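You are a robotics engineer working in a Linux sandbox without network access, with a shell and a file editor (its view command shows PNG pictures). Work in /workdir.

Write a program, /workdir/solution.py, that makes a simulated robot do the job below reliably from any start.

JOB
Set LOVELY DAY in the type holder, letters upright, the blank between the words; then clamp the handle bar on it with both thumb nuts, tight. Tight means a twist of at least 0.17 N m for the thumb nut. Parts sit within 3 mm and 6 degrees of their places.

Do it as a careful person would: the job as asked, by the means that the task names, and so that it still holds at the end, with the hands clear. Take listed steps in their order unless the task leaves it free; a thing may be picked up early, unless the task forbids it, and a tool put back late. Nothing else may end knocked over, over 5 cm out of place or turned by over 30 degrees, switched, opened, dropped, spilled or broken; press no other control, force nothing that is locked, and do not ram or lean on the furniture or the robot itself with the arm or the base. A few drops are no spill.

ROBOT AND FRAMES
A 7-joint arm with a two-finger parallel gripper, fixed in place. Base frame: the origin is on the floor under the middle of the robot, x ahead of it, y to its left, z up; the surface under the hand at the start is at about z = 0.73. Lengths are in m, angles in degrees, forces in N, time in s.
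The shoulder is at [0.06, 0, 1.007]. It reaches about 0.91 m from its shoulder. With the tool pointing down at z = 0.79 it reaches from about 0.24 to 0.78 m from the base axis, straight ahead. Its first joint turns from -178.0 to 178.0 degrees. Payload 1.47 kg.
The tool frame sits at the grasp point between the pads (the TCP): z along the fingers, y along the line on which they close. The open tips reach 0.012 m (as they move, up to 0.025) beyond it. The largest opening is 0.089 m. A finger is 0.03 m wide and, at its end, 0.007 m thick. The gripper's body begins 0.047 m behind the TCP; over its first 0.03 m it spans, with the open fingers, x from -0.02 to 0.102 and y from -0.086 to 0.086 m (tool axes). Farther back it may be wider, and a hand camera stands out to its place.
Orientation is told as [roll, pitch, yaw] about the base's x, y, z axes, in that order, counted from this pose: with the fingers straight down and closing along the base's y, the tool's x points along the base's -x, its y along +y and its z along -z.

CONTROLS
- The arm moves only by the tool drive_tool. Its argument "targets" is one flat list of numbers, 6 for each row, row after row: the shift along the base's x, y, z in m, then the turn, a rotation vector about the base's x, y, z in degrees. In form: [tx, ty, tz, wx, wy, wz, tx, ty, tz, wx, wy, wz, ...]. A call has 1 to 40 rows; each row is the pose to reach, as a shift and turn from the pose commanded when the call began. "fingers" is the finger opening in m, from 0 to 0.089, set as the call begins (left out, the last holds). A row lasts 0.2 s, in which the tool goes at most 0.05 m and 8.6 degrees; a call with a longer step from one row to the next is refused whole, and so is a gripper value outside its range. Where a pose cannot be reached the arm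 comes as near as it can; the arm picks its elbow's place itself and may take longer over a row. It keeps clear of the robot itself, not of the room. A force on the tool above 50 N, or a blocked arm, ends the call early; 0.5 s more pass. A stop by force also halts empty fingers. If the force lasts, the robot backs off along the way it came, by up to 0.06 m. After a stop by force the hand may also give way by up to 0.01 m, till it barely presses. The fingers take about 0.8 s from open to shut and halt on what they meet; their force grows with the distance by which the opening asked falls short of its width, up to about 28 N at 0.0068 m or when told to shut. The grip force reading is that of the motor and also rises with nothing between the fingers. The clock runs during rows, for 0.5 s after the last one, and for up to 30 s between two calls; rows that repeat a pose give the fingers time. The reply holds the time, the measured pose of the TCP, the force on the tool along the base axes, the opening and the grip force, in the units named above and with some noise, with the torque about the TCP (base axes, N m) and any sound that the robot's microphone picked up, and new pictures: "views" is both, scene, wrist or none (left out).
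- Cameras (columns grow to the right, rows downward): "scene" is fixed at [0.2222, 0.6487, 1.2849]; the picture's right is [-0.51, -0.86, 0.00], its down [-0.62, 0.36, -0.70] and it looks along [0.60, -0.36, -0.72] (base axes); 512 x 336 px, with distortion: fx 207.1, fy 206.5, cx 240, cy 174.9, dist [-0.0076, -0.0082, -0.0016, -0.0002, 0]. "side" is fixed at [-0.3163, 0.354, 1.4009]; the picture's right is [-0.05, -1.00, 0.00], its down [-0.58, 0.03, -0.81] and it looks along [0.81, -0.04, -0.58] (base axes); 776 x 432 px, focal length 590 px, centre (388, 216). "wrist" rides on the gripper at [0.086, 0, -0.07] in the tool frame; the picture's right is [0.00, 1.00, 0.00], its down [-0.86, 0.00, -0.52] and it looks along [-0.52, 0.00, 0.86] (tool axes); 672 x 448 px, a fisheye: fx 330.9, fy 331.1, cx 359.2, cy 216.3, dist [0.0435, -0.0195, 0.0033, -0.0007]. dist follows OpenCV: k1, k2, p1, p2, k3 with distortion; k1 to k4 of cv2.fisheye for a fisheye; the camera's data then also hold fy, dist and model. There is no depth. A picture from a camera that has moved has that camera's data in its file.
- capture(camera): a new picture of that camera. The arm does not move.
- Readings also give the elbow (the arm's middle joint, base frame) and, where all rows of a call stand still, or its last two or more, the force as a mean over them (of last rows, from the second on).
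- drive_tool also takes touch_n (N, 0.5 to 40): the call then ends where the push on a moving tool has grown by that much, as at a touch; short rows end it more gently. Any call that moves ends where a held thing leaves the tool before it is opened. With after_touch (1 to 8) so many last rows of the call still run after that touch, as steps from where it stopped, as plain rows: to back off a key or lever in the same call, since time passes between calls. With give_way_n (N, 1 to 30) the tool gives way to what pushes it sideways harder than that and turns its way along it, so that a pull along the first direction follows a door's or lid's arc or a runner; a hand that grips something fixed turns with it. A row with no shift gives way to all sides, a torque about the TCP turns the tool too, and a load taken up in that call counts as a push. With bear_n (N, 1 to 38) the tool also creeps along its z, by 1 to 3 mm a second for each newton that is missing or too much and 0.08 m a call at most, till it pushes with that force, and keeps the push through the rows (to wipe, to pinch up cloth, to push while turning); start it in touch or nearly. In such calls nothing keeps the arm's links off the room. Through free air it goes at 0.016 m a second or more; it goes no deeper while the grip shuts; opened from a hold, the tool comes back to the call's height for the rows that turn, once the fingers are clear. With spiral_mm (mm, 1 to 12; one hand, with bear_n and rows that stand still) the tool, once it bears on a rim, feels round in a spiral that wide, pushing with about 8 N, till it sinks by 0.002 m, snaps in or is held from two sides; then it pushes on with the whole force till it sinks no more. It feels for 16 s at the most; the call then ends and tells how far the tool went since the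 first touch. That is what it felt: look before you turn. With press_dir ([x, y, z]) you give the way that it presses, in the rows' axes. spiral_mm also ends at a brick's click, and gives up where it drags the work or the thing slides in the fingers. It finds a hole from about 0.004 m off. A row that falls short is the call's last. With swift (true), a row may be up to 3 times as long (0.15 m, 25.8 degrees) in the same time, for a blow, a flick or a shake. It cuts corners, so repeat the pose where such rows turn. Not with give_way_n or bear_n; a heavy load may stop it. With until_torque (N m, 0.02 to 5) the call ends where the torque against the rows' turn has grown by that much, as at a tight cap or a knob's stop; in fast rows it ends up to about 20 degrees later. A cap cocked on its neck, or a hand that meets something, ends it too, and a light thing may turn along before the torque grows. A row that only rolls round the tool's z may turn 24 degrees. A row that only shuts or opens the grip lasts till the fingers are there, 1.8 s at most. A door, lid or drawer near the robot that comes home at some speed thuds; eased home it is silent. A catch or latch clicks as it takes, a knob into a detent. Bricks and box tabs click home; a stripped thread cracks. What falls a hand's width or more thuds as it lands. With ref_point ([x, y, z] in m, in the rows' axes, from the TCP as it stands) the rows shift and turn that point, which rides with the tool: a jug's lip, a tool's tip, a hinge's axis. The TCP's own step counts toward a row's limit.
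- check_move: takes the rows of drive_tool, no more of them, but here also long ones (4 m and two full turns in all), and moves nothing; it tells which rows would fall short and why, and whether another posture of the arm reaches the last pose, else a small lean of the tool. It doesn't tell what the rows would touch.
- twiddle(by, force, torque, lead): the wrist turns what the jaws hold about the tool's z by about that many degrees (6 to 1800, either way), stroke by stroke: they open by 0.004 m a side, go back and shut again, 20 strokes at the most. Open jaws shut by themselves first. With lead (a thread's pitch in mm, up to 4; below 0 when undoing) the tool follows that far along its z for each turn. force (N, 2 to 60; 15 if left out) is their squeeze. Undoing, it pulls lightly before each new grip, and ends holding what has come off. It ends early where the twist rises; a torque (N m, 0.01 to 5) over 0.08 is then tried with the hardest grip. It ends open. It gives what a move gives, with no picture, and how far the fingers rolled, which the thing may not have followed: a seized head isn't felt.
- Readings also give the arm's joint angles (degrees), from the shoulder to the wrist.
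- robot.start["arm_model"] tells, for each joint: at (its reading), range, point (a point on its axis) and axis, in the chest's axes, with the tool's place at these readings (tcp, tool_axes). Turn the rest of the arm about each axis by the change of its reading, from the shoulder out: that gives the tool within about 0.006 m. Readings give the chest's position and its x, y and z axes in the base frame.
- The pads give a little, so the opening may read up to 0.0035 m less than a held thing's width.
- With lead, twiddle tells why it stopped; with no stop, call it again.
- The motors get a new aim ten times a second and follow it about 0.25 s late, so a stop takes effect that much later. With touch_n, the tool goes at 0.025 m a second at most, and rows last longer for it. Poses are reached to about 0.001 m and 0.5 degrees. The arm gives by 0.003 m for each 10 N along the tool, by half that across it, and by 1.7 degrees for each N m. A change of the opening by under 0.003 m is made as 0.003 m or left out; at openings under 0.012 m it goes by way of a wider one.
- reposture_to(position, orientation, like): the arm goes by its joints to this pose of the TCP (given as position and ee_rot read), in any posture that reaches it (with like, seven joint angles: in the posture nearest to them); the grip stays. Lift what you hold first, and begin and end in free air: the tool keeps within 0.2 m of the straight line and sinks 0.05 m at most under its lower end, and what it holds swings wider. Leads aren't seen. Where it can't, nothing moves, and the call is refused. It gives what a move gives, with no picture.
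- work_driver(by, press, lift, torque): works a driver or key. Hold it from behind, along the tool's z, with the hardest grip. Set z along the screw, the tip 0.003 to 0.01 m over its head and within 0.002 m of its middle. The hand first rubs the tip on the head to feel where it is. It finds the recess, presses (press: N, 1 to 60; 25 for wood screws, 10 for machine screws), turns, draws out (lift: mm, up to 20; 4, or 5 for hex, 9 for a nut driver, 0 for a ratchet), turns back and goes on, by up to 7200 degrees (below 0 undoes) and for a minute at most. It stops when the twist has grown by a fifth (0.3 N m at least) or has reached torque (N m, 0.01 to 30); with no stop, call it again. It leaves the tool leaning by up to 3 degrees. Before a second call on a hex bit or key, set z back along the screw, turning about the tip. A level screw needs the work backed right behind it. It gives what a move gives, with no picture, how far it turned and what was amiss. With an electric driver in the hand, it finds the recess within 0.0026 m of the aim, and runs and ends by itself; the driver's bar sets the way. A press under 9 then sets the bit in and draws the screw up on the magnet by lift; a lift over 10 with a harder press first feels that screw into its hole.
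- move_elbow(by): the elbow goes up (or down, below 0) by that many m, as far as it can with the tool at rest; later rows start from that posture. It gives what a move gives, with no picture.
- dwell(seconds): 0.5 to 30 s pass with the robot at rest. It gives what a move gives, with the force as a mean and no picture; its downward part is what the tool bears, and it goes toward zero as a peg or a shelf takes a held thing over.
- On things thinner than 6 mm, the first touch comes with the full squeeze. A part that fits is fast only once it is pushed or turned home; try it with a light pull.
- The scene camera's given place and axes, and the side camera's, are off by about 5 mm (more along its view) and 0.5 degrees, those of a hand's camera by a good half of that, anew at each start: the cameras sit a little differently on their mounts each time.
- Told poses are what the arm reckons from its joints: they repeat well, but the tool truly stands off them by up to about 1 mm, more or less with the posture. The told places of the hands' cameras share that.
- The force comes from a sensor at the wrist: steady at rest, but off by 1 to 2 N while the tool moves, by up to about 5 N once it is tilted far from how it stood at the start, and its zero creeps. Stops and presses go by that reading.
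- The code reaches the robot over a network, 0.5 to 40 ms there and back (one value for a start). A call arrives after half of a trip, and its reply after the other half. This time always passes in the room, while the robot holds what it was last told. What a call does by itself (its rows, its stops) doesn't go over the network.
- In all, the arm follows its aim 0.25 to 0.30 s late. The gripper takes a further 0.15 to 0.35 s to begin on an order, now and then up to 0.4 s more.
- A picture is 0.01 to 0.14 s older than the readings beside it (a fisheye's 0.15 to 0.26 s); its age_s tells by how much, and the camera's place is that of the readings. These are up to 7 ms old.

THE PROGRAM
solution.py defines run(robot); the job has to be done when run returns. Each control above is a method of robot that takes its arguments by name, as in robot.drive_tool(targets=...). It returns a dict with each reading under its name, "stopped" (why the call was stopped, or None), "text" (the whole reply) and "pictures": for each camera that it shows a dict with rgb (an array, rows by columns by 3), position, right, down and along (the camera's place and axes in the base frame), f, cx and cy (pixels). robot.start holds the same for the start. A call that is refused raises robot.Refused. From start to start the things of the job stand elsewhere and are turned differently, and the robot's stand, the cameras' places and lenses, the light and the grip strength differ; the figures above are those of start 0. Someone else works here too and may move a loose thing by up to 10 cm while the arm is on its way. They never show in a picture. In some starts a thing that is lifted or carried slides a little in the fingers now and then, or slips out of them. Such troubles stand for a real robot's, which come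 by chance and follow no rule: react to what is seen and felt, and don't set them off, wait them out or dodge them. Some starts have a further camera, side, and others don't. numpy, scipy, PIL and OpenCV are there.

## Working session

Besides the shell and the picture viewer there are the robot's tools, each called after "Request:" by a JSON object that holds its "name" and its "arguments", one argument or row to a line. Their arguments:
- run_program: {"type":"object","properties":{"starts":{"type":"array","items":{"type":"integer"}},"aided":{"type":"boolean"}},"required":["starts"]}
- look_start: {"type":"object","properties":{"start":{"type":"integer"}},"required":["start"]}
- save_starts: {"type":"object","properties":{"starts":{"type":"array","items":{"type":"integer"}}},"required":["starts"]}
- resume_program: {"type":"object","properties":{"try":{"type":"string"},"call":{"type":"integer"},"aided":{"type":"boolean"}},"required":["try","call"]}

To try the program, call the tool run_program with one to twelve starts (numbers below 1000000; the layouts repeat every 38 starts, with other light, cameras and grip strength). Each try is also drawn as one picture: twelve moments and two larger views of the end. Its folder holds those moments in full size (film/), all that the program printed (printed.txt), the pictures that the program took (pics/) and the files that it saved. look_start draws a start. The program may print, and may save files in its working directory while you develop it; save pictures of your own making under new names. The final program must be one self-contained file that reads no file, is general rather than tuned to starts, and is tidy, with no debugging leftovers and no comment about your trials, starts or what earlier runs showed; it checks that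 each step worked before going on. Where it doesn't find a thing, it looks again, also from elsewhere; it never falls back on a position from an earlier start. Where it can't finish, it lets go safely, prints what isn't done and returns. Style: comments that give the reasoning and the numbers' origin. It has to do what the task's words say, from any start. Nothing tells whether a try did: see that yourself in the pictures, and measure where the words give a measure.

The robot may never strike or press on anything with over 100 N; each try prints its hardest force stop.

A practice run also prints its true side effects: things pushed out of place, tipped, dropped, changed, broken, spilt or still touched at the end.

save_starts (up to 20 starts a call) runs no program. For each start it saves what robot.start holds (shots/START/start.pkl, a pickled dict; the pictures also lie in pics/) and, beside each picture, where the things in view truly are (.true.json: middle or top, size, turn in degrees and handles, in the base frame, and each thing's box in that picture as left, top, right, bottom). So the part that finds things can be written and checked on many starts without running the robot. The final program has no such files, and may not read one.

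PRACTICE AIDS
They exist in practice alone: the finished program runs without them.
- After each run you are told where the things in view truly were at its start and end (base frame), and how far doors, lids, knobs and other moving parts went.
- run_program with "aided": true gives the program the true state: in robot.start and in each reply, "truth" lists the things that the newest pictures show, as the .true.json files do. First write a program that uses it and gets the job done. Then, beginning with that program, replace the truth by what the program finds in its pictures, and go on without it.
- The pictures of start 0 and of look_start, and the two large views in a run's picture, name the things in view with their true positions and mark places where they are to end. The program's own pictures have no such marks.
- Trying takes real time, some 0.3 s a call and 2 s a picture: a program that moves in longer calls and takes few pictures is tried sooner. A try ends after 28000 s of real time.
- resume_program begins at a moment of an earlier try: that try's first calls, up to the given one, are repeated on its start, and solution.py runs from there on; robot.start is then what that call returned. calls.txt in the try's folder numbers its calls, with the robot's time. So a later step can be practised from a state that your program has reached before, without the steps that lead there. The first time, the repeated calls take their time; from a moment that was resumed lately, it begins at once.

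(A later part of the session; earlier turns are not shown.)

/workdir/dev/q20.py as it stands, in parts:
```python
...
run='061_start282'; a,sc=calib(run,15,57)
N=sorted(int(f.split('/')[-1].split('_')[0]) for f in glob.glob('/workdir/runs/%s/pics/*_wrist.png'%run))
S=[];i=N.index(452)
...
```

Request:
{"name": "run_program", "arguments": {
  "starts": [288,289,290,291,292,293,294,295,296,297,298,299]
}}

```text
start 288: the program ran to its end; ended at 903 s after 588 calls; force stops 0; side effects: none; picture: runs/069_start288/film.png
truly, at the start (base frame, m): type holder middle [0.573, 0.069, 0.756], turned -159.0 degrees; letter block middle [0.509, 0.404, 0.747], turned -46.0 degrees; letter block middle [0.484, 0.484, 0.747], turned -1.0 degrees; letter block middle [0.561, 0.397, 0.747], turned -51.0 degrees; blank block middle [0.447, 0.187, 0.745], turned -100.0 degrees; letter block middle [0.504, 0.158, 0.747], turned -119.0 degrees; letter block middle [0.538, 0.239, 0.747], turned 71.0 degrees; letter block middle [0.516, 0.311, 0.747], turned 173.0 degrees; letter block middle [0.485, 0.248, 0.747], turned -32.0 degrees; letter block middle [0.428, 0.243, 0.747], turned 34.0 degrees; letter block middle [0.445, 0.463, 0.747], turned 67.0 degrees; handle bar middle [0.644, 0.246, 0.757], turned -44.0 degrees; thumb nut middle [0.764, 0.11, 0.738], turned 126.0 degrees; thumb nut middle [0.706, -0.093, 0.738], turned 158.0 degrees; nut block middle [0.709, 0.019, 0.741], turned -45.0 degrees
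truly, at the end (base frame, m): type holder middle [0.572, 0.071, 0.756], turned -159.0 degrees; letter block middle [0.506, 0.046, 0.748], turned -160.0 degrees; letter block middle [0.487, 0.039, 0.748], turned -160.0 degrees; letter block middle [0.6, 0.082, 0.748], turned -159.0 degrees; blank block middle [0.544, 0.061, 0.749], turned 21.0 degrees; letter block middle [0.655, 0.102, 0.748], turned -159.0 degrees; letter block middle [0.524, 0.053, 0.748], turned -160.0 degrees; letter block middle [0.637, 0.096, 0.748], turned -159.0 degrees; letter block middle [0.562, 0.068, 0.748], turned -159.0 degrees; letter block middle [0.618, 0.088, 0.748], turned -160.0 degrees; letter block middle [0.581, 0.075, 0.748], turned -159.0 degrees; handle bar middle [0.573, 0.07, 0.792], turned -159.0 degrees; thumb nut middle [0.461, 0.029, 0.781], turned 31.0 degrees; thumb nut middle [0.682, 0.112, 0.781], turned -155.0 degrees; nut block middle [0.709, 0.019, 0.741], turned -45.0 degrees; light switch rocker middle [1.015, 0.025, 1.143], turned to 7.0 degrees (shut -7.0, open 7.0)
truly, parts that move: light switch rocker turns from -7 (shut) to 7 (open) degrees: 7 at the start, 7 to 7 on the way, 7 at the end
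Done: the type is set and clamped.

start 289: the program ran to its end; ended at 899 s after 585 calls; force stops 0; side effects: none; picture: runs/069_start289/film.png
truly, at the start (base frame, m): type holder middle [0.589, 0.219, 0.756], turned -44.0 degrees; letter block middle [0.466, 0.226, 0.747], turned 13.0 degrees; letter block middle [0.665, 0.303, 0.747], turned -107.0 degrees; letter block middle [0.244, 0.39, 0.747], turned 116.0 degrees; blank block middle [0.266, 0.425, 0.745], turned -179.0 degrees; letter block middle [0.513, 0.521, 0.747], turned 68.0 degrees; letter block middle [0.639, 0.266, 0.747], turned -54.0 degrees; letter block middle [0.623, 0.337, 0.747], turned -118.0 degrees; letter block middle [0.441, 0.159, 0.747], turned -140.0 degrees; letter block middle [0.336, 0.529, 0.747], turned 62.0 degrees; letter block middle [0.709, 0.267, 0.747], turned 16.0 degrees; handle bar middle [0.655, 0.4, 0.757], turned -50.0 degrees; thumb nut middle [0.484, 0.175, 0.738], turned -158.0 degrees; thumb nut middle [0.702, 0.204, 0.738], turned 142.0 degrees; type rest middle [0.408, 0.391, 0.739], turned -45.0 degrees
truly, at the end (base frame, m): type holder middle [0.587, 0.217, 0.756], turned -44.0 degrees; letter block middle [0.637, 0.168, 0.748], turned -44.0 degrees; letter block middle [0.651, 0.154, 0.748], turned -44.0 degrees; letter block middle [0.565, 0.238, 0.748], turned -44.0 degrees; blank block middle [0.608, 0.196, 0.749], turned -44.0 degrees; letter block middle [0.523, 0.28, 0.748], turned -44.0 degrees; letter block middle [0.622, 0.182, 0.748], turned -44.0 degrees; letter block middle [0.537, 0.266, 0.748], turned -45.0 degrees; letter block middle [0.594, 0.21, 0.748], turned -44.0 degrees; letter block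 middle [0.551, 0.251, 0.748], turned -44.0 degrees; letter block middle [0.58, 0.223, 0.748], turned -44.0 degrees; handle bar middle [0.587, 0.218, 0.792], turned 136.0 degrees; thumb nut middle [0.503, 0.299, 0.781], turned -80.0 degrees; thumb nut middle [0.672, 0.134, 0.781], turned 83.0 degrees; type rest middle [0.408, 0.391, 0.739], turned -45.0 degrees; nut block middle [0.744, 0.055, 0.741], turned -45.0 degrees
truly, parts that move: light switch rocker turns from -7 (shut) to 7 (open) degrees: 7 at the start, 7 to 7 on the way, 7 at the end
Done: the type is set and clamped.

start 290: the program ran to its end; ended at 965 s after 635 calls; force stops 0; side effects: none; picture: runs/069_start290/film.png
truly, at the start (base frame, m): type holder middle [0.399, -0.146, 0.756], turned -21.0 degrees; letter block middle [0.628, -0.117, 0.747], turned 78.0 degrees; letter block middle [0.339, 0.062, 0.747], turned 43.0 degrees; letter block middle [0.336, -0.043, 0.747], turned -178.0 degrees; blank block middle [0.316, 0.163, 0.745], turned -120.0 degrees; letter block middle [0.653, -0.038, 0.747], turned 152.0 degrees; letter block middle [0.577, 0.27, 0.747], turned 129.0 degrees; letter block middle [0.446, -0.273, 0.747], turned 41.0 degrees; letter block middle [0.507, 0.016, 0.747], turned 170.0 degrees; letter block middle [0.639, 0.246, 0.747], turned -54.0 degrees; letter block middle [0.402, -0.007, 0.747], turned -170.0 degrees; handle bar middle [0.575, -0.095, 0.757], turned -90.0 degrees; thumb nut middle [0.443, -0.36, 0.738], turned 50.0 degrees; thumb nut middle [0.59, -0.304, 0.738], turned -159.0 degrees; type rest middle [0.465, 0.138, 0.739], turned -90.0 degrees
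truly, at the end (base frame, m): type holder middle [0.4, -0.147, 0.756], turned -22.0 degrees; letter block middle [0.465, -0.172, 0.748], turned -21.0 degrees; letter block middle [0.409, -0.15, 0.748], turned -21.0 degrees; letter block middle [0.372, -0.136, 0.748], turned -21.0 degrees; blank block middle [0.427, -0.158, 0.749], turned 159.0 degrees; letter block middle [0.39, -0.143, 0.748], turned -21.0 degrees; letter block middle [0.446, -0.165, 0.748], turned -21.0 degrees; letter block middle [0.334, -0.121, 0.748], turned -22.0 degrees; letter block middle [0.484, -0.18, 0.748], turned -22.0 degrees; letter block middle [0.353, -0.128, 0.748], turned -21.0 degrees; letter block middle [0.316, -0.114, 0.748], turned -22.0 degrees; handle bar middle [0.399, -0.146, 0.792], turned -22.0 degrees; thumb nut middle [0.509, -0.19, 0.781], turned -140.0 degrees; thumb nut middle [0.29, -0.103, 0.781], turned -110.0 degrees; nut block middle [0.361, -0.366, 0.741], turned -114.0 degrees; type rest middle [0.465, 0.138, 0.739], turned -90.0 degrees
Done: the type is set and clamped.

start 291: the program ran to its end; ended at 965 s after 631 calls; force stops 0; side effects: none; picture: runs/069_start291/film.png
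truly, at the start (base frame, m): type holder middle [0.403, 0.298, 0.756], turned 92.0 degrees; letter block middle [0.257, 0.359, 0.747], turned 9.0 degrees; letter block middle [0.215, 0.454, 0.747], turned 138.0 degrees; letter block middle [0.544, 0.502, 0.747], turned -110.0 degrees; blank block middle [0.206, 0.648, 0.745], turned -45.0 degrees; letter block middle [0.132, 0.54, 0.747], turned -13.0 degrees; letter block middle [0.13, 0.471, 0.747], turned -179.0 degrees; letter block middle [0.426, 0.545, 0.747], turned 128.0 degrees; letter block middle [0.244, 0.409, 0.74], turned -39.0 degrees; letter block middle [0.397, 0.521, 0.747], turned -59.0 degrees; letter block middle [0.312, 0.698, 0.747], turned 31.0 degrees; handle bar middle [0.517, 0.408, 0.757], turned -43.0 degrees; thumb nut middle [0.719, 0.21, 0.738], turned -173.0 degrees; thumb nut middle [0.458, 0.118, 0.75], turned 104.0 degrees; type rest middle [0.281, 0.552, 0.739], turned -46.0 degrees
truly, at the end (base frame, m): type holder middle [0.403, 0.298, 0.756], turned 91.0 degrees; letter block middle [0.404, 0.228, 0.748], turned -89.0 degrees; letter block middle [0.405, 0.208, 0.748], turned -89.0 degrees; letter block middle [0.403, 0.328, 0.748], turned -89.0 degrees; blank block middle [0.404, 0.268, 0.749], turned -89.0 degrees; letter block middle [0.401, 0.388, 0.748], turned -89.0 degrees; letter block middle [0.404, 0.248, 0.748], turned -89.0 degrees; letter block middle [0.402, 0.368, 0.748], turned -89.0 degrees; letter block middle [0.403, 0.288, 0.748], turned -89.0 degrees; letter block middle [0.402, 0.348, 0.748], turned -89.0 degrees; letter block middle [0.403, 0.308, 0.748], turned -89.0 degrees; handle bar middle [0.404, 0.297, 0.792], turned -89.0 degrees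; thumb nut middle [0.401, 0.416, 0.781], turned -155.0 degrees; thumb nut middle [0.405, 0.18, 0.781], turned -7.0 degrees; type rest middle [0.281, 0.552, 0.739], turned -46.0 degrees; nut block middle [0.513, 0.132, 0.741], turned -64.0 degrees
truly, parts that move: light switch rocker turns from -7 (shut) to 7 (open) degrees: 7 at the start, 7 to 7 on the way, 7 at the end
Done: the type is set and clamped.

start 292: the program ran to its end; ended at 904 s after 585 calls; force stops 0; side effects: none; picture: runs/069_start292/film.png
truly, at the start (base frame, m): type holder middle [0.547, 0.063, 0.756], turned -43.0 degrees; letter block middle [0.604, 0.307, 0.747], turned -33.0 degrees; letter block middle [0.422, 0.602, 0.747], turned -164.0 degrees; letter block middle [0.642, 0.416, 0.747], turned -138.0 degrees; blank block middle [0.365, 0.241, 0.745], turned 66.0 degrees; letter block middle [0.211, 0.454, 0.747], turned 78.0 degrees; letter block middle [0.604, 0.445, 0.747], turned 103.0 degrees; letter block middle [0.504, 0.369, 0.747], turned 17.0 degrees; letter block middle [0.507, 0.506, 0.747], turned 19.0 degrees; letter block middle [0.413, 0.267, 0.747], turned 107.0 degrees; letter block middle [0.218, 0.369, 0.747], turned -106.0 degrees; handle bar middle [0.571, 0.198, 0.757], turned 129.0 degrees; thumb nut middle [0.733, 0.185, 0.738], turned -132.0 degrees; thumb nut middle [0.767, 0.261, 0.738], turned -154.0 degrees; type rest middle [0.373, 0.426, 0.739], turned -45.0 degrees; nut block middle [0.709, 0.09, 0.741], turned -45.0 degrees
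truly, at the end (base frame, m): type holder middle [0.546, 0.061, 0.756], turned -44.0 degrees; letter block middle [0.596, 0.013, 0.748], turned -44.0 degrees; letter block middle [0.553, 0.054, 0.748], turned -44.0 degrees; letter block middle [0.524, 0.082, 0.748], turned -44.0 degrees; blank block middle [0.567, 0.04, 0.749], turned 137.0 degrees; letter block middle [0.48, 0.123, 0.748], turned -44.0 degrees; letter block middle [0.582, 0.027, 0.748], turned -43.0 degrees; letter block middle [0.495, 0.109, 0.748], turned -44.0 degrees; letter block middle [0.611, -0.001, 0.748], turned -44.0 degrees; letter block middle [0.509, 0.095, 0.748], turned -44.0 degrees; letter block middle [0.538, 0.068, 0.748], turned -44.0 degrees; handle bar middle [0.546, 0.061, 0.792], turned -44.0 degrees; thumb nut middle [0.46, 0.142, 0.781], turned -148.0 degrees; thumb nut middle [0.631, -0.02, 0.781], turned 174.0 degrees; nut block middle [0.709, 0.09, 0.741], turned -45.0 degrees; type rest middle [0.373, 0.426, 0.739], turned -45.0 degrees
truly, parts that move: light switch rocker turns from -7 (shut) to 7 (open) degrees: 7 at the start, 7 to 7 on the way, 7 at the end
Done: the type is set and clamped.

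start 293: the program ran to its end; ended at 877 s after 568 calls; force stops 0; side effects: none; picture: runs/069_start293/film.png
truly, at the start (base frame, m): type holder middle [0.384, 0.22, 0.756], turned 144.0 degrees; letter block middle [0.198, 0.366, 0.747], turned -6.0 degrees; letter block middle [0.283, 0.676, 0.747], turned -106.0 degrees; letter block middle [0.238, 0.331, 0.747], turned 133.0 degrees; blank block middle [0.435, 0.575, 0.745], turned 81.0 degrees; letter block middle [0.206, 0.595, 0.747], turned -74.0 degrees; letter block middle [0.507, 0.225, 0.747], turned -166.0 degrees; letter block middle [0.439, 0.306, 0.747], turned -108.0 degrees; letter block middle [0.489, 0.477, 0.747], turned -49.0 degrees; letter block middle [0.472, 0.417, 0.747], turned 89.0 degrees; letter block middle [0.369, 0.376, 0.747], turned -86.0 degrees; handle bar middle [0.602, 0.351, 0.757], turned -176.0 degrees; thumb nut middle [0.532, 0.086, 0.738], turned -88.0 degrees; thumb nut middle [0.549, 0.174, 0.738], turned -33.0 degrees; type rest middle [0.302, 0.497, 0.739], turned -45.0 degrees
truly, at the end (base frame, m): type holder middle [0.383, 0.219, 0.756], turned 144.0 degrees; letter block middle [0.439, 0.178, 0.748], turned -36.0 degrees; letter block middle [0.455, 0.166, 0.748], turned -36.0 degrees; letter block middle [0.358, 0.237, 0.748], turned -37.0 degrees; blank block middle [0.407, 0.201, 0.749], turned 144.0 degrees; letter block middle [0.31, 0.272, 0.748], turned -37.0 degrees; letter block middle [0.423, 0.19, 0.748], turned -36.0 degrees; letter block middle [0.326, 0.261, 0.748], turned -37.0 degrees; letter block middle [0.391, 0.213, 0.748], turned -36.0 degrees; letter block middle [0.342, 0.249, 0.748], turned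 -37.0 degrees; letter block middle [0.374, 0.225, 0.748], turned -36.0 degrees; handle bar middle [0.383, 0.22, 0.792], turned -36.0 degrees; thumb nut middle [0.478, 0.149, 0.781], turned -76.0 degrees; thumb nut middle [0.288, 0.289, 0.781], turned -95.0 degrees; type rest middle [0.302, 0.497, 0.739], turned -45.0 degrees; nut block middle [0.638, 0.161, 0.741], turned -45.0 degrees
Done: the type is set and clamped.

start 294: the program ran to its end; ended at 1224 s after 745 calls; force stops 0; side effects: none; picture: runs/069_start294/film.png
truly, at the start (base frame, m): type holder middle [0.458, -0.107, 0.756], turned -90.0 degrees; letter block middle [0.301, -0.073, 0.747], turned 37.0 degrees; letter block middle [0.64, 0.228, 0.747], turned 144.0 degrees; letter block middle [0.363, 0.076, 0.747], turned 70.0 degrees; blank block middle [0.343, 0.31, 0.745], turned -29.0 degrees; letter block middle [0.415, 0.308, 0.747], turned -14.0 degrees; letter block middle [0.307, -0.121, 0.747], turned 136.0 degrees; letter block middle [0.643, 0.014, 0.747], turned -40.0 degrees; letter block middle [0.358, -0.065, 0.747], turned 19.0 degrees; letter block middle [0.492, 0.313, 0.747], turned -108.0 degrees; letter block middle [0.525, -0.013, 0.747], turned 6.0 degrees; handle bar middle [0.589, -0.02, 0.757], turned 96.0 degrees; thumb nut middle [0.579, -0.339, 0.738], turned 172.0 degrees; thumb nut middle [0.535, -0.223, 0.738], turned -145.0 degrees; type rest middle [0.465, 0.188, 0.739], turned -90.0 degrees
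truly, at the end (base frame, m): type holder middle [0.457, -0.107, 0.756], turned -90.0 degrees; letter block middle [0.457, -0.177, 0.748], turned -90.0 degrees; letter block middle [0.457, -0.197, 0.748], turned -90.0 degrees; letter block middle [0.457, -0.077, 0.748], turned -90.0 degrees; blank block middle [0.457, -0.137, 0.749], turned 90.0 degrees; letter block middle [0.457, -0.097, 0.748], turned -90.0 degrees; letter block middle [0.457, -0.157, 0.748], turned -90.0 degrees; letter block middle [0.457, -0.037, 0.748], turned -90.0 degrees; letter block middle [0.457, -0.117, 0.748], turned -90.0 degrees; letter block middle [0.457, -0.057, 0.748], turned -90.0 degrees; letter block middle [0.457, -0.017, 0.748], turned -90.0 degrees; handle bar middle [0.458, -0.106, 0.792], turned 90.0 degrees; thumb nut middle [0.457, -0.225, 0.781], turned -133.0 degrees; thumb nut middle [0.457, 0.011, 0.781], turned 77.0 degrees; type rest middle [0.465, 0.188, 0.739], turned -90.0 degrees; nut block middle [0.465, -0.287, 0.741], turned -90.0 degrees
truly, parts that move: light switch rocker turns from -7 (shut) to 7 (open) degrees: 7 at the start, 7 to 7 on the way, 7 at the end
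Mishap: the letter block is not in the fingers.
Mishap: the thumb nut is not in the fingers.
Done: the type is set and clamped.

start 295: the program ran to its end; ended at 902 s after 582 calls; force stops 0; side effects: none; picture: runs/069_start295/film.png
truly, at the start (base frame, m): type holder middle [0.299, 0.293, 0.756], turned 130.0 degrees; letter block middle [0.339, 0.655, 0.747], turned 132.0 degrees; letter block middle [0.444, 0.447, 0.747], turned -56.0 degrees; letter block middle [0.443, 0.318, 0.747], turned 95.0 degrees; blank block middle [0.174, 0.417, 0.745], turned -42.0 degrees; letter block middle [0.173, 0.517, 0.747], turned -117.0 degrees; letter block middle [0.393, 0.422, 0.747], turned 147.0 degrees; letter block middle [0.443, 0.153, 0.747], turned -36.0 degrees; letter block middle [0.259, 0.66, 0.747], turned 105.0 degrees; letter block middle [0.538, 0.426, 0.747], turned 127.0 degrees; letter block middle [0.371, 0.322, 0.747], turned -30.0 degrees; handle bar middle [0.593, 0.262, 0.757], turned -141.0 degrees; thumb nut middle [0.474, 0.234, 0.738], turned -114.0 degrees; thumb nut middle [0.518, 0.313, 0.738], turned -97.0 degrees; nut block middle [0.638, 0.161, 0.741], turned -45.0 degrees; type rest middle [0.302, 0.497, 0.739], turned -45.0 degrees
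truly, at the end (base frame, m): type holder middle [0.298, 0.294, 0.756], turned 130.0 degrees; letter block middle [0.343, 0.241, 0.748], turned -50.0 degrees; letter block middle [0.304, 0.286, 0.748], turned -50.0 degrees; letter block middle [0.279, 0.317, 0.748], turned -50.0 degrees; blank block middle [0.318, 0.271, 0.749], turned -50.0 degrees; letter block middle [0.24, 0.363, 0.748], turned -50.0 degrees; letter block middle [0.33, 0.256, 0.748], turned -50.0 degrees; letter block middle [0.253, 0.348, 0.748], turned -50.0 degrees; letter block middle [0.356, 0.225, 0.748], turned -50.0 degrees; letter block middle [0.266, 0.332, 0.748], turned -50.0 degrees; letter block middle [0.292, 0.302, 0.748], turned -50.0 degrees; handle bar middle [0.299, 0.294, 0.792], turned -50.0 degrees; thumb nut middle [0.222, 0.384, 0.781], turned 24.0 degrees; thumb nut middle [0.374, 0.204, 0.781], turned -92.0 degrees; type rest middle [0.302, 0.497, 0.739], turned -45.0 degrees
Done: the type is set and clamped.

start 296: the program ran to its end; ended at 1077 s after 678 calls; force stops 0; side effects: none; picture: runs/069_start296/film.png
truly, at the start (base frame, m): type holder middle [0.584, 0.165, 0.756], turned -51.0 degrees; letter block middle [0.649, 0.374, 0.747], turned 66.0 degrees; letter block middle [0.545, 0.052, 0.747], turned 57.0 degrees; letter block middle [0.285, 0.458, 0.738], turned 130.0 degrees; blank block middle [0.415, 0.566, 0.745], turned -167.0 degrees; letter block middle [0.414, 0.189, 0.747], turned 26.0 degrees; letter block middle [0.543, 0.504, 0.747], turned 153.0 degrees; letter block middle [0.609, 0.438, 0.747], turned -148.0 degrees; letter block middle [0.245, 0.412, 0.747], turned 12.0 degrees; letter block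 middle [0.459, 0.533, 0.747], turned 164.0 degrees; letter block middle [0.582, 0.368, 0.747], turned 2.0 degrees; handle bar middle [0.64, 0.24, 0.757], turned -46.0 degrees; thumb nut middle [0.505, 0.112, 0.738], turned 24.0 degrees; thumb nut middle [0.777, 0.045, 0.738], turned -53.0 degrees; type rest middle [0.397, 0.405, 0.739], turned -44.0 degrees
truly, at the end (base frame, m): type holder middle [0.583, 0.163, 0.756], turned -51.0 degrees; letter block middle [0.626, 0.109, 0.748], turned -51.0 degrees; letter block middle [0.589, 0.155, 0.748], turned -51.0 degrees; letter block middle [0.564, 0.187, 0.748], turned -51.0 degrees; blank block middle [0.601, 0.14, 0.749], turned -51.0 degrees; letter block middle [0.577, 0.171, 0.748], turned -52.0 degrees; letter block middle [0.614, 0.124, 0.748], turned -51.0 degrees; letter block middle [0.539, 0.218, 0.748], turned -51.0 degrees; letter block middle [0.639, 0.093, 0.748], turned -51.0 degrees; letter block middle [0.552, 0.202, 0.748], turned -51.0 degrees; letter block middle [0.527, 0.233, 0.748], turned -51.0 degrees; handle bar middle [0.583, 0.164, 0.792], turned 128.0 degrees; thumb nut middle [0.656, 0.071, 0.781], turned -52.0 degrees; thumb nut middle [0.509, 0.256, 0.781], turned 24.0 degrees; type rest middle [0.397, 0.405, 0.739], turned -44.0 degrees; nut block middle [0.724, -0.003, 0.741], turned -15.0 degrees
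truly, parts that move: light switch rocker turns from -7 (shut) to 7 (open) degrees: 7 at the start, 7 to 7 on the way, 7 at the end
Mishap: the thumb nut is not in the fingers.
Done: the type is set and clamped.

start 297: the program ran to its end; ended at 1379 s after 836 calls; force stops 0; side effects: none; picture: runs/069_start297/film.png
truly, at the start (base frame, m): type holder middle [0.475, 0.317, 0.756], turned -57.0 degrees; letter block middle [0.332, 0.732, 0.747], turned -122.0 degrees; letter block middle [0.231, 0.69, 0.747], turned 140.0 degrees; letter block middle [0.479, 0.451, 0.747], turned 67.0 degrees; blank block middle [0.327, 0.632, 0.745], turned 55.0 degrees; letter block middle [0.433, 0.496, 0.747], turned -97.0 degrees; letter block middle [0.162, 0.65, 0.747], turned 30.0 degrees; letter block middle [0.316, 0.403, 0.747], turned -56.0 degrees; letter block middle [0.522, 0.537, 0.747], turned 174.0 degrees; letter block middle [0.415, 0.62, 0.747], turned 167.0 degrees; letter block middle [0.481, 0.512, 0.747], turned -39.0 degrees; handle bar middle [0.695, 0.321, 0.757], turned 123.0 degrees; thumb nut middle [0.384, 0.254, 0.738], turned 116.0 degrees; thumb nut middle [0.449, 0.142, 0.738], turned -55.0 degrees; nut block middle [0.603, 0.196, 0.741], turned -45.0 degrees
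truly, at the end (base frame, m): type holder middle [0.472, 0.313, 0.756], turned -57.0 degrees; letter block middle [0.51, 0.254, 0.748], turned -58.0 degrees; letter block middle [0.478, 0.304, 0.748], turned -57.0 degrees; letter block middle [0.457, 0.338, 0.748], turned -57.0 degrees; blank block middle [0.489, 0.288, 0.749], turned -57.0 degrees; letter block middle [0.424, 0.389, 0.748], turned -58.0 degrees; letter block middle [0.499, 0.271, 0.748], turned -57.0 degrees; letter block middle [0.435, 0.372, 0.748], turned -57.0 degrees; letter block middle [0.521, 0.238, 0.748], turned -58.0 degrees; letter block middle [0.446, 0.355, 0.748], turned -57.0 degrees; letter block middle [0.467, 0.321, 0.748], turned -57.0 degrees; handle bar middle [0.472, 0.314, 0.792], turned -58.0 degrees; thumb nut middle [0.409, 0.412, 0.781], turned -21.0 degrees; thumb nut middle [0.536, 0.213, 0.781], turned 158.0 degrees; type rest middle [0.267, 0.532, 0.739], turned -45.0 degrees; nut block middle [0.603, 0.196, 0.741], turned -45.0 degrees
truly, parts that move: light switch rocker turns from -7 (shut) to 7 (open) degrees: 7 at the start, 7 to 7 on the way, 7 at the end
Mishap: the held thing left the tool.
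Mishap: the held thing left the tool.
Mishap: the thumb nut is not in the fingers.
Done: the type is set and clamped.

start 298: the program ran to its end; ended at 1416 s after 873 calls; force stops 0; side effects: none; picture: runs/069_start298/film.png
truly, at the start (base frame, m): type holder middle [0.523, 0.119, 0.756], turned -140.0 degrees; letter block middle [0.344, 0.199, 0.747], turned 48.0 degrees; letter block middle [0.139, 0.406, 0.747], turned -143.0 degrees; letter block middle [0.412, 0.536, 0.747], turned 3.0 degrees; blank block middle [0.196, 0.41, 0.745], turned 175.0 degrees; letter block middle [0.441, 0.292, 0.747], turned 106.0 degrees; letter block middle [0.327, 0.576, 0.747], turned 151.0 degrees; letter block middle [0.638, 0.375, 0.747], turned -161.0 degrees; letter block middle [0.447, 0.166, 0.747], turned -157.0 degrees; letter block middle [0.479, 0.255, 0.747], turned 100.0 degrees; letter block middle [0.379, 0.143, 0.747], turned -48.0 degrees; handle bar middle [0.595, 0.332, 0.757], turned -53.0 degrees; thumb nut middle [0.745, 0.112, 0.738], turned 125.0 degrees; thumb nut middle [0.549, 0.05, 0.738], turned 126.0 degrees
truly, at the end (base frame, m): type holder middle [0.523, 0.119, 0.756], turned -141.0 degrees; letter block middle [0.469, 0.076, 0.748], turned -141.0 degrees; letter block middle [0.453, 0.063, 0.748], turned -142.0 degrees; letter block middle [0.546, 0.138, 0.748], turned -141.0 degrees; blank block middle [0.5, 0.101, 0.749], turned 39.0 degrees; letter block middle [0.531, 0.126, 0.748], turned -141.0 degrees; letter block middle [0.484, 0.088, 0.748], turned -141.0 degrees; letter block middle [0.578, 0.164, 0.748], turned -141.0 degrees; letter block middle [0.515, 0.113, 0.748], turned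 -141.0 degrees; letter block middle [0.562, 0.151, 0.748], turned -141.0 degrees; letter block middle [0.593, 0.176, 0.748], turned -141.0 degrees; handle bar middle [0.524, 0.119, 0.792], turned -141.0 degrees; thumb nut middle [0.615, 0.193, 0.782], turned 175.0 degrees; thumb nut middle [0.431, 0.045, 0.781], turned 80.0 degrees; nut block middle [0.674, 0.055, 0.741], turned -45.0 degrees; type rest middle [0.338, 0.391, 0.739], turned -45.0 degrees
truly, parts that move: light switch rocker turns from -7 (shut) to 7 (open) degrees: 7 at the start, 7 to 7 on the way, 7 at the end
Mishap: the held thing left the tool.
Mishap: the type holder is not where it should be.
Mishap: the thumb nut is not in the fingers.
Done: the type is set and clamped.

start 299: the program ran to its end; ended at 1990 s after 958 calls; force stops 0; side effects: none; picture: runs/069_start299/film.png
truly, at the start (base frame, m): type holder middle [0.518, 0.352, 0.756], turned -45.0 degrees; letter block middle [0.395, 0.306, 0.747], turned 20.0 degrees; letter block middle [0.373, 0.353, 0.747], turned 36.0 degrees; letter block middle [0.199, 0.582, 0.747], turned -99.0 degrees; blank block middle [0.289, 0.681, 0.745], turned 125.0 degrees; letter block middle [0.41, 0.451, 0.747], turned -50.0 degrees; letter block middle [0.55, 0.552, 0.747], turned -66.0 degrees; letter block middle [0.537, 0.241, 0.747], turned -104.0 degrees; letter block middle [0.245, 0.398, 0.747], turned 170.0 degrees; letter block middle [0.277, 0.366, 0.747], turned 60.0 degrees; letter block middle [0.401, 0.393, 0.747], turned -47.0 degrees; handle bar middle [0.607, 0.434, 0.757], turned -45.0 degrees; thumb nut middle [0.561, 0.201, 0.738], turned 153.0 degrees; thumb nut middle [0.631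, 0.505, 0.738], turned -44.0 degrees; type rest middle [0.338, 0.532, 0.739], turned -45.0 degrees
truly, at the end (base frame, m): type holder middle [0.518, 0.352, 0.756], turned -45.0 degrees; letter block middle [0.568, 0.303, 0.748], turned -46.0 degrees; letter block middle [0.525, 0.345, 0.748], turned -45.0 degrees; letter block middle [0.497, 0.373, 0.748], turned -45.0 degrees; blank block middle [0.539, 0.33, 0.749], turned 135.0 degrees; letter block middle [0.511, 0.359, 0.748], turned -45.0 degrees; letter block middle [0.553, 0.316, 0.748], turned -45.0 degrees; letter block middle [0.468, 0.401, 0.748], turned -45.0 degrees; letter block middle [0.582, 0.288, 0.748], turned -45.0 degrees; letter block middle [0.482, 0.387, 0.748], turned -45.0 degrees; letter block middle [0.455, 0.416, 0.748], turned -45.0 degrees; handle bar middle [0.542, 0.378, 0.753], turned -45.0 degrees; thumb nut middle [0.561, 0.201, 0.738], turned 153.0 degrees; thumb nut middle [0.631, 0.505, 0.738], turned -44.0 degrees; nut block middle [0.674, 0.196, 0.741], turned -45.0 degrees; type rest middle [0.338, 0.532, 0.739], turned -45.0 degrees
truly, parts that move: light switch rocker turns from -7 (shut) to 7 (open) degrees: 7 at the start, 7 to 7 on the way, 7 at the end
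Mishap: the held thing left the tool.
Mishap: the held thing left the tool.
Mishap: the fingers met something beside the handle bar.
Mishap: the fingers met something beside the handle bar.
Mishap: the fingers met something beside the handle bar.
Mishap: the fingers met something beside the handle bar.
Mishap: the fingers met something beside the handle bar.
Mishap: the fingers met something beside the handle bar.
Mishap: the fingers met something beside the handle bar.
Mishap: the fingers met something beside the handle bar.
Mishap: the fingers met something beside the handle bar.
Mishap: the fingers met something beside the handle bar.
Mishap: the fingers met something beside the handle bar.
Mishap: no way was found to move the handle bar.
Mishap: the fingers met something beside the handle bar.
Not done: laying the handle bar on it, starting the thumb nuts, tightening them.
```

```bash
cd /workdir; cmp solution.py dev/sol_069.py; ls runs/069_start299/pics/*wrist.png | sed 's/.*\///; s/_wrist.png//' | sort -n | awk '$1>280 && $1<620' | tr '\n' ' '
```

```text
282 288 290 292 295 297 303 313 326 332 337 345 358 364 373 391 394 400 408 418 420 422 425 427 430 432 434 436 438 445 447 449 451 453 461 468 470 472 474 476 479 482 484 486 488 494 496 498 500 502 510 517 519 521 523 525 528 530 532 534 537 543 545 547 549 551 559 566 568 570 572 574 577 579 581 583 585 592 594 596 598 600 605 611 613 615 617 619 
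```

View /workdir/runs/069_start299/film.png

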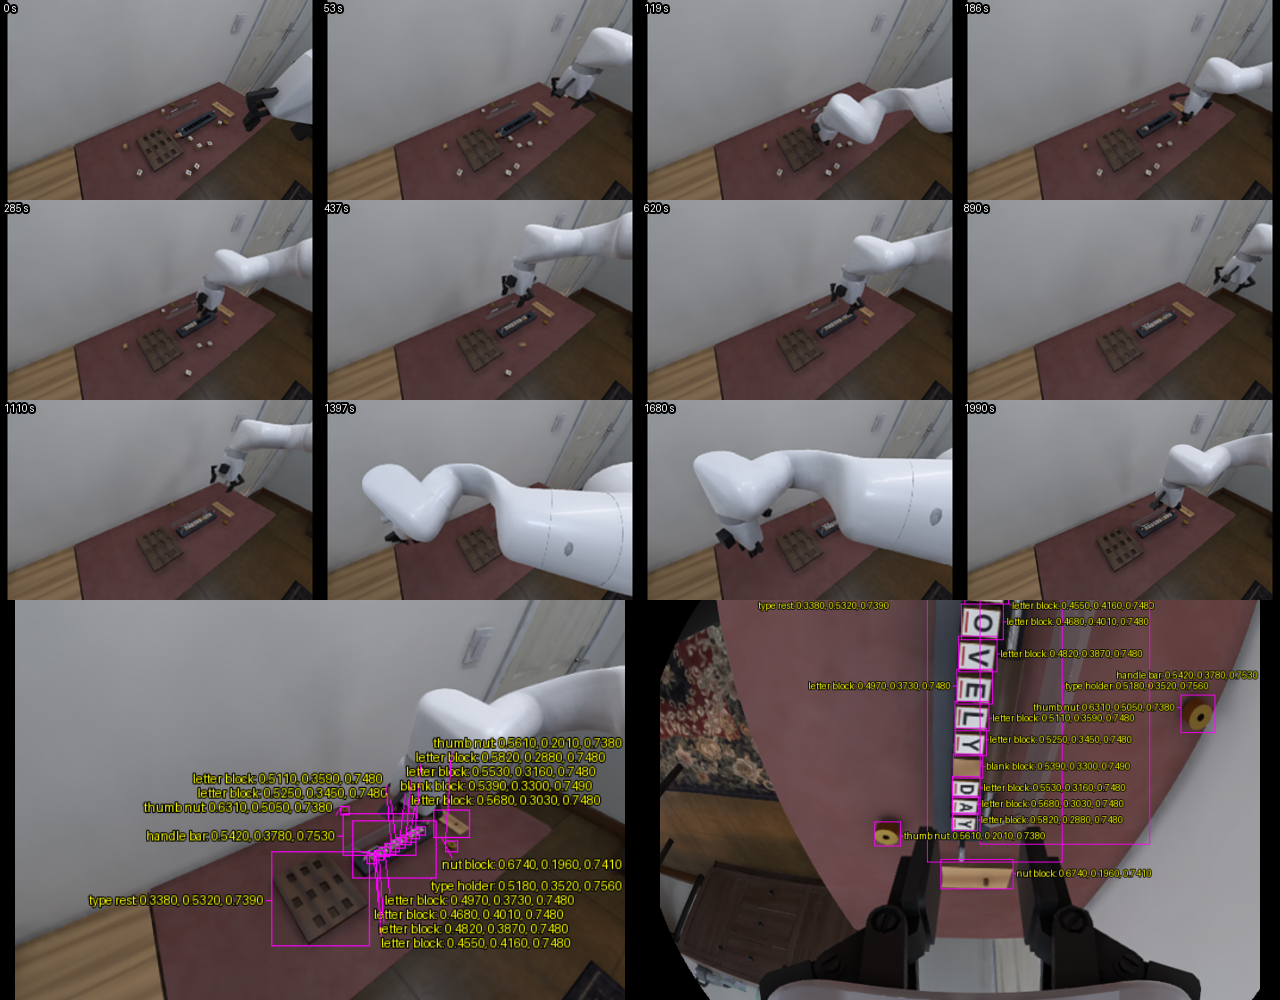

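```bash
cd /workdir; cmp solution.py dev/sol_069.py && echo same; wc -l solution.py; ls dev/parts; wc -l dev/parts/*; ls runs | tail -15
```

```text
same
1748 solution.py
10_geometry.py
20_picture.py
30_arm.py
40_table.py
50_parts.py
55_fit.py
60_survey.py
65_plan.py
70_job.py
80_job.py
  124 dev/parts/10_geometry.py
  109 dev/parts/20_picture.py
  215 dev/parts/30_arm.py
   68 dev/parts/40_table.py
  151 dev/parts/50_parts.py
   70 dev/parts/55_fit.py
  230 dev/parts/60_survey.py
  217 dev/parts/65_plan.py
  280 dev/parts/70_job.py
  284 dev/parts/80_job.py
 1748 total
065_start282
066_start282
068_start282
069_start288
069_start289
069_start290
069_start291
069_start292
069_start293
069_start294
069_start295
069_start296
069_start297
069_start298
069_start299
```

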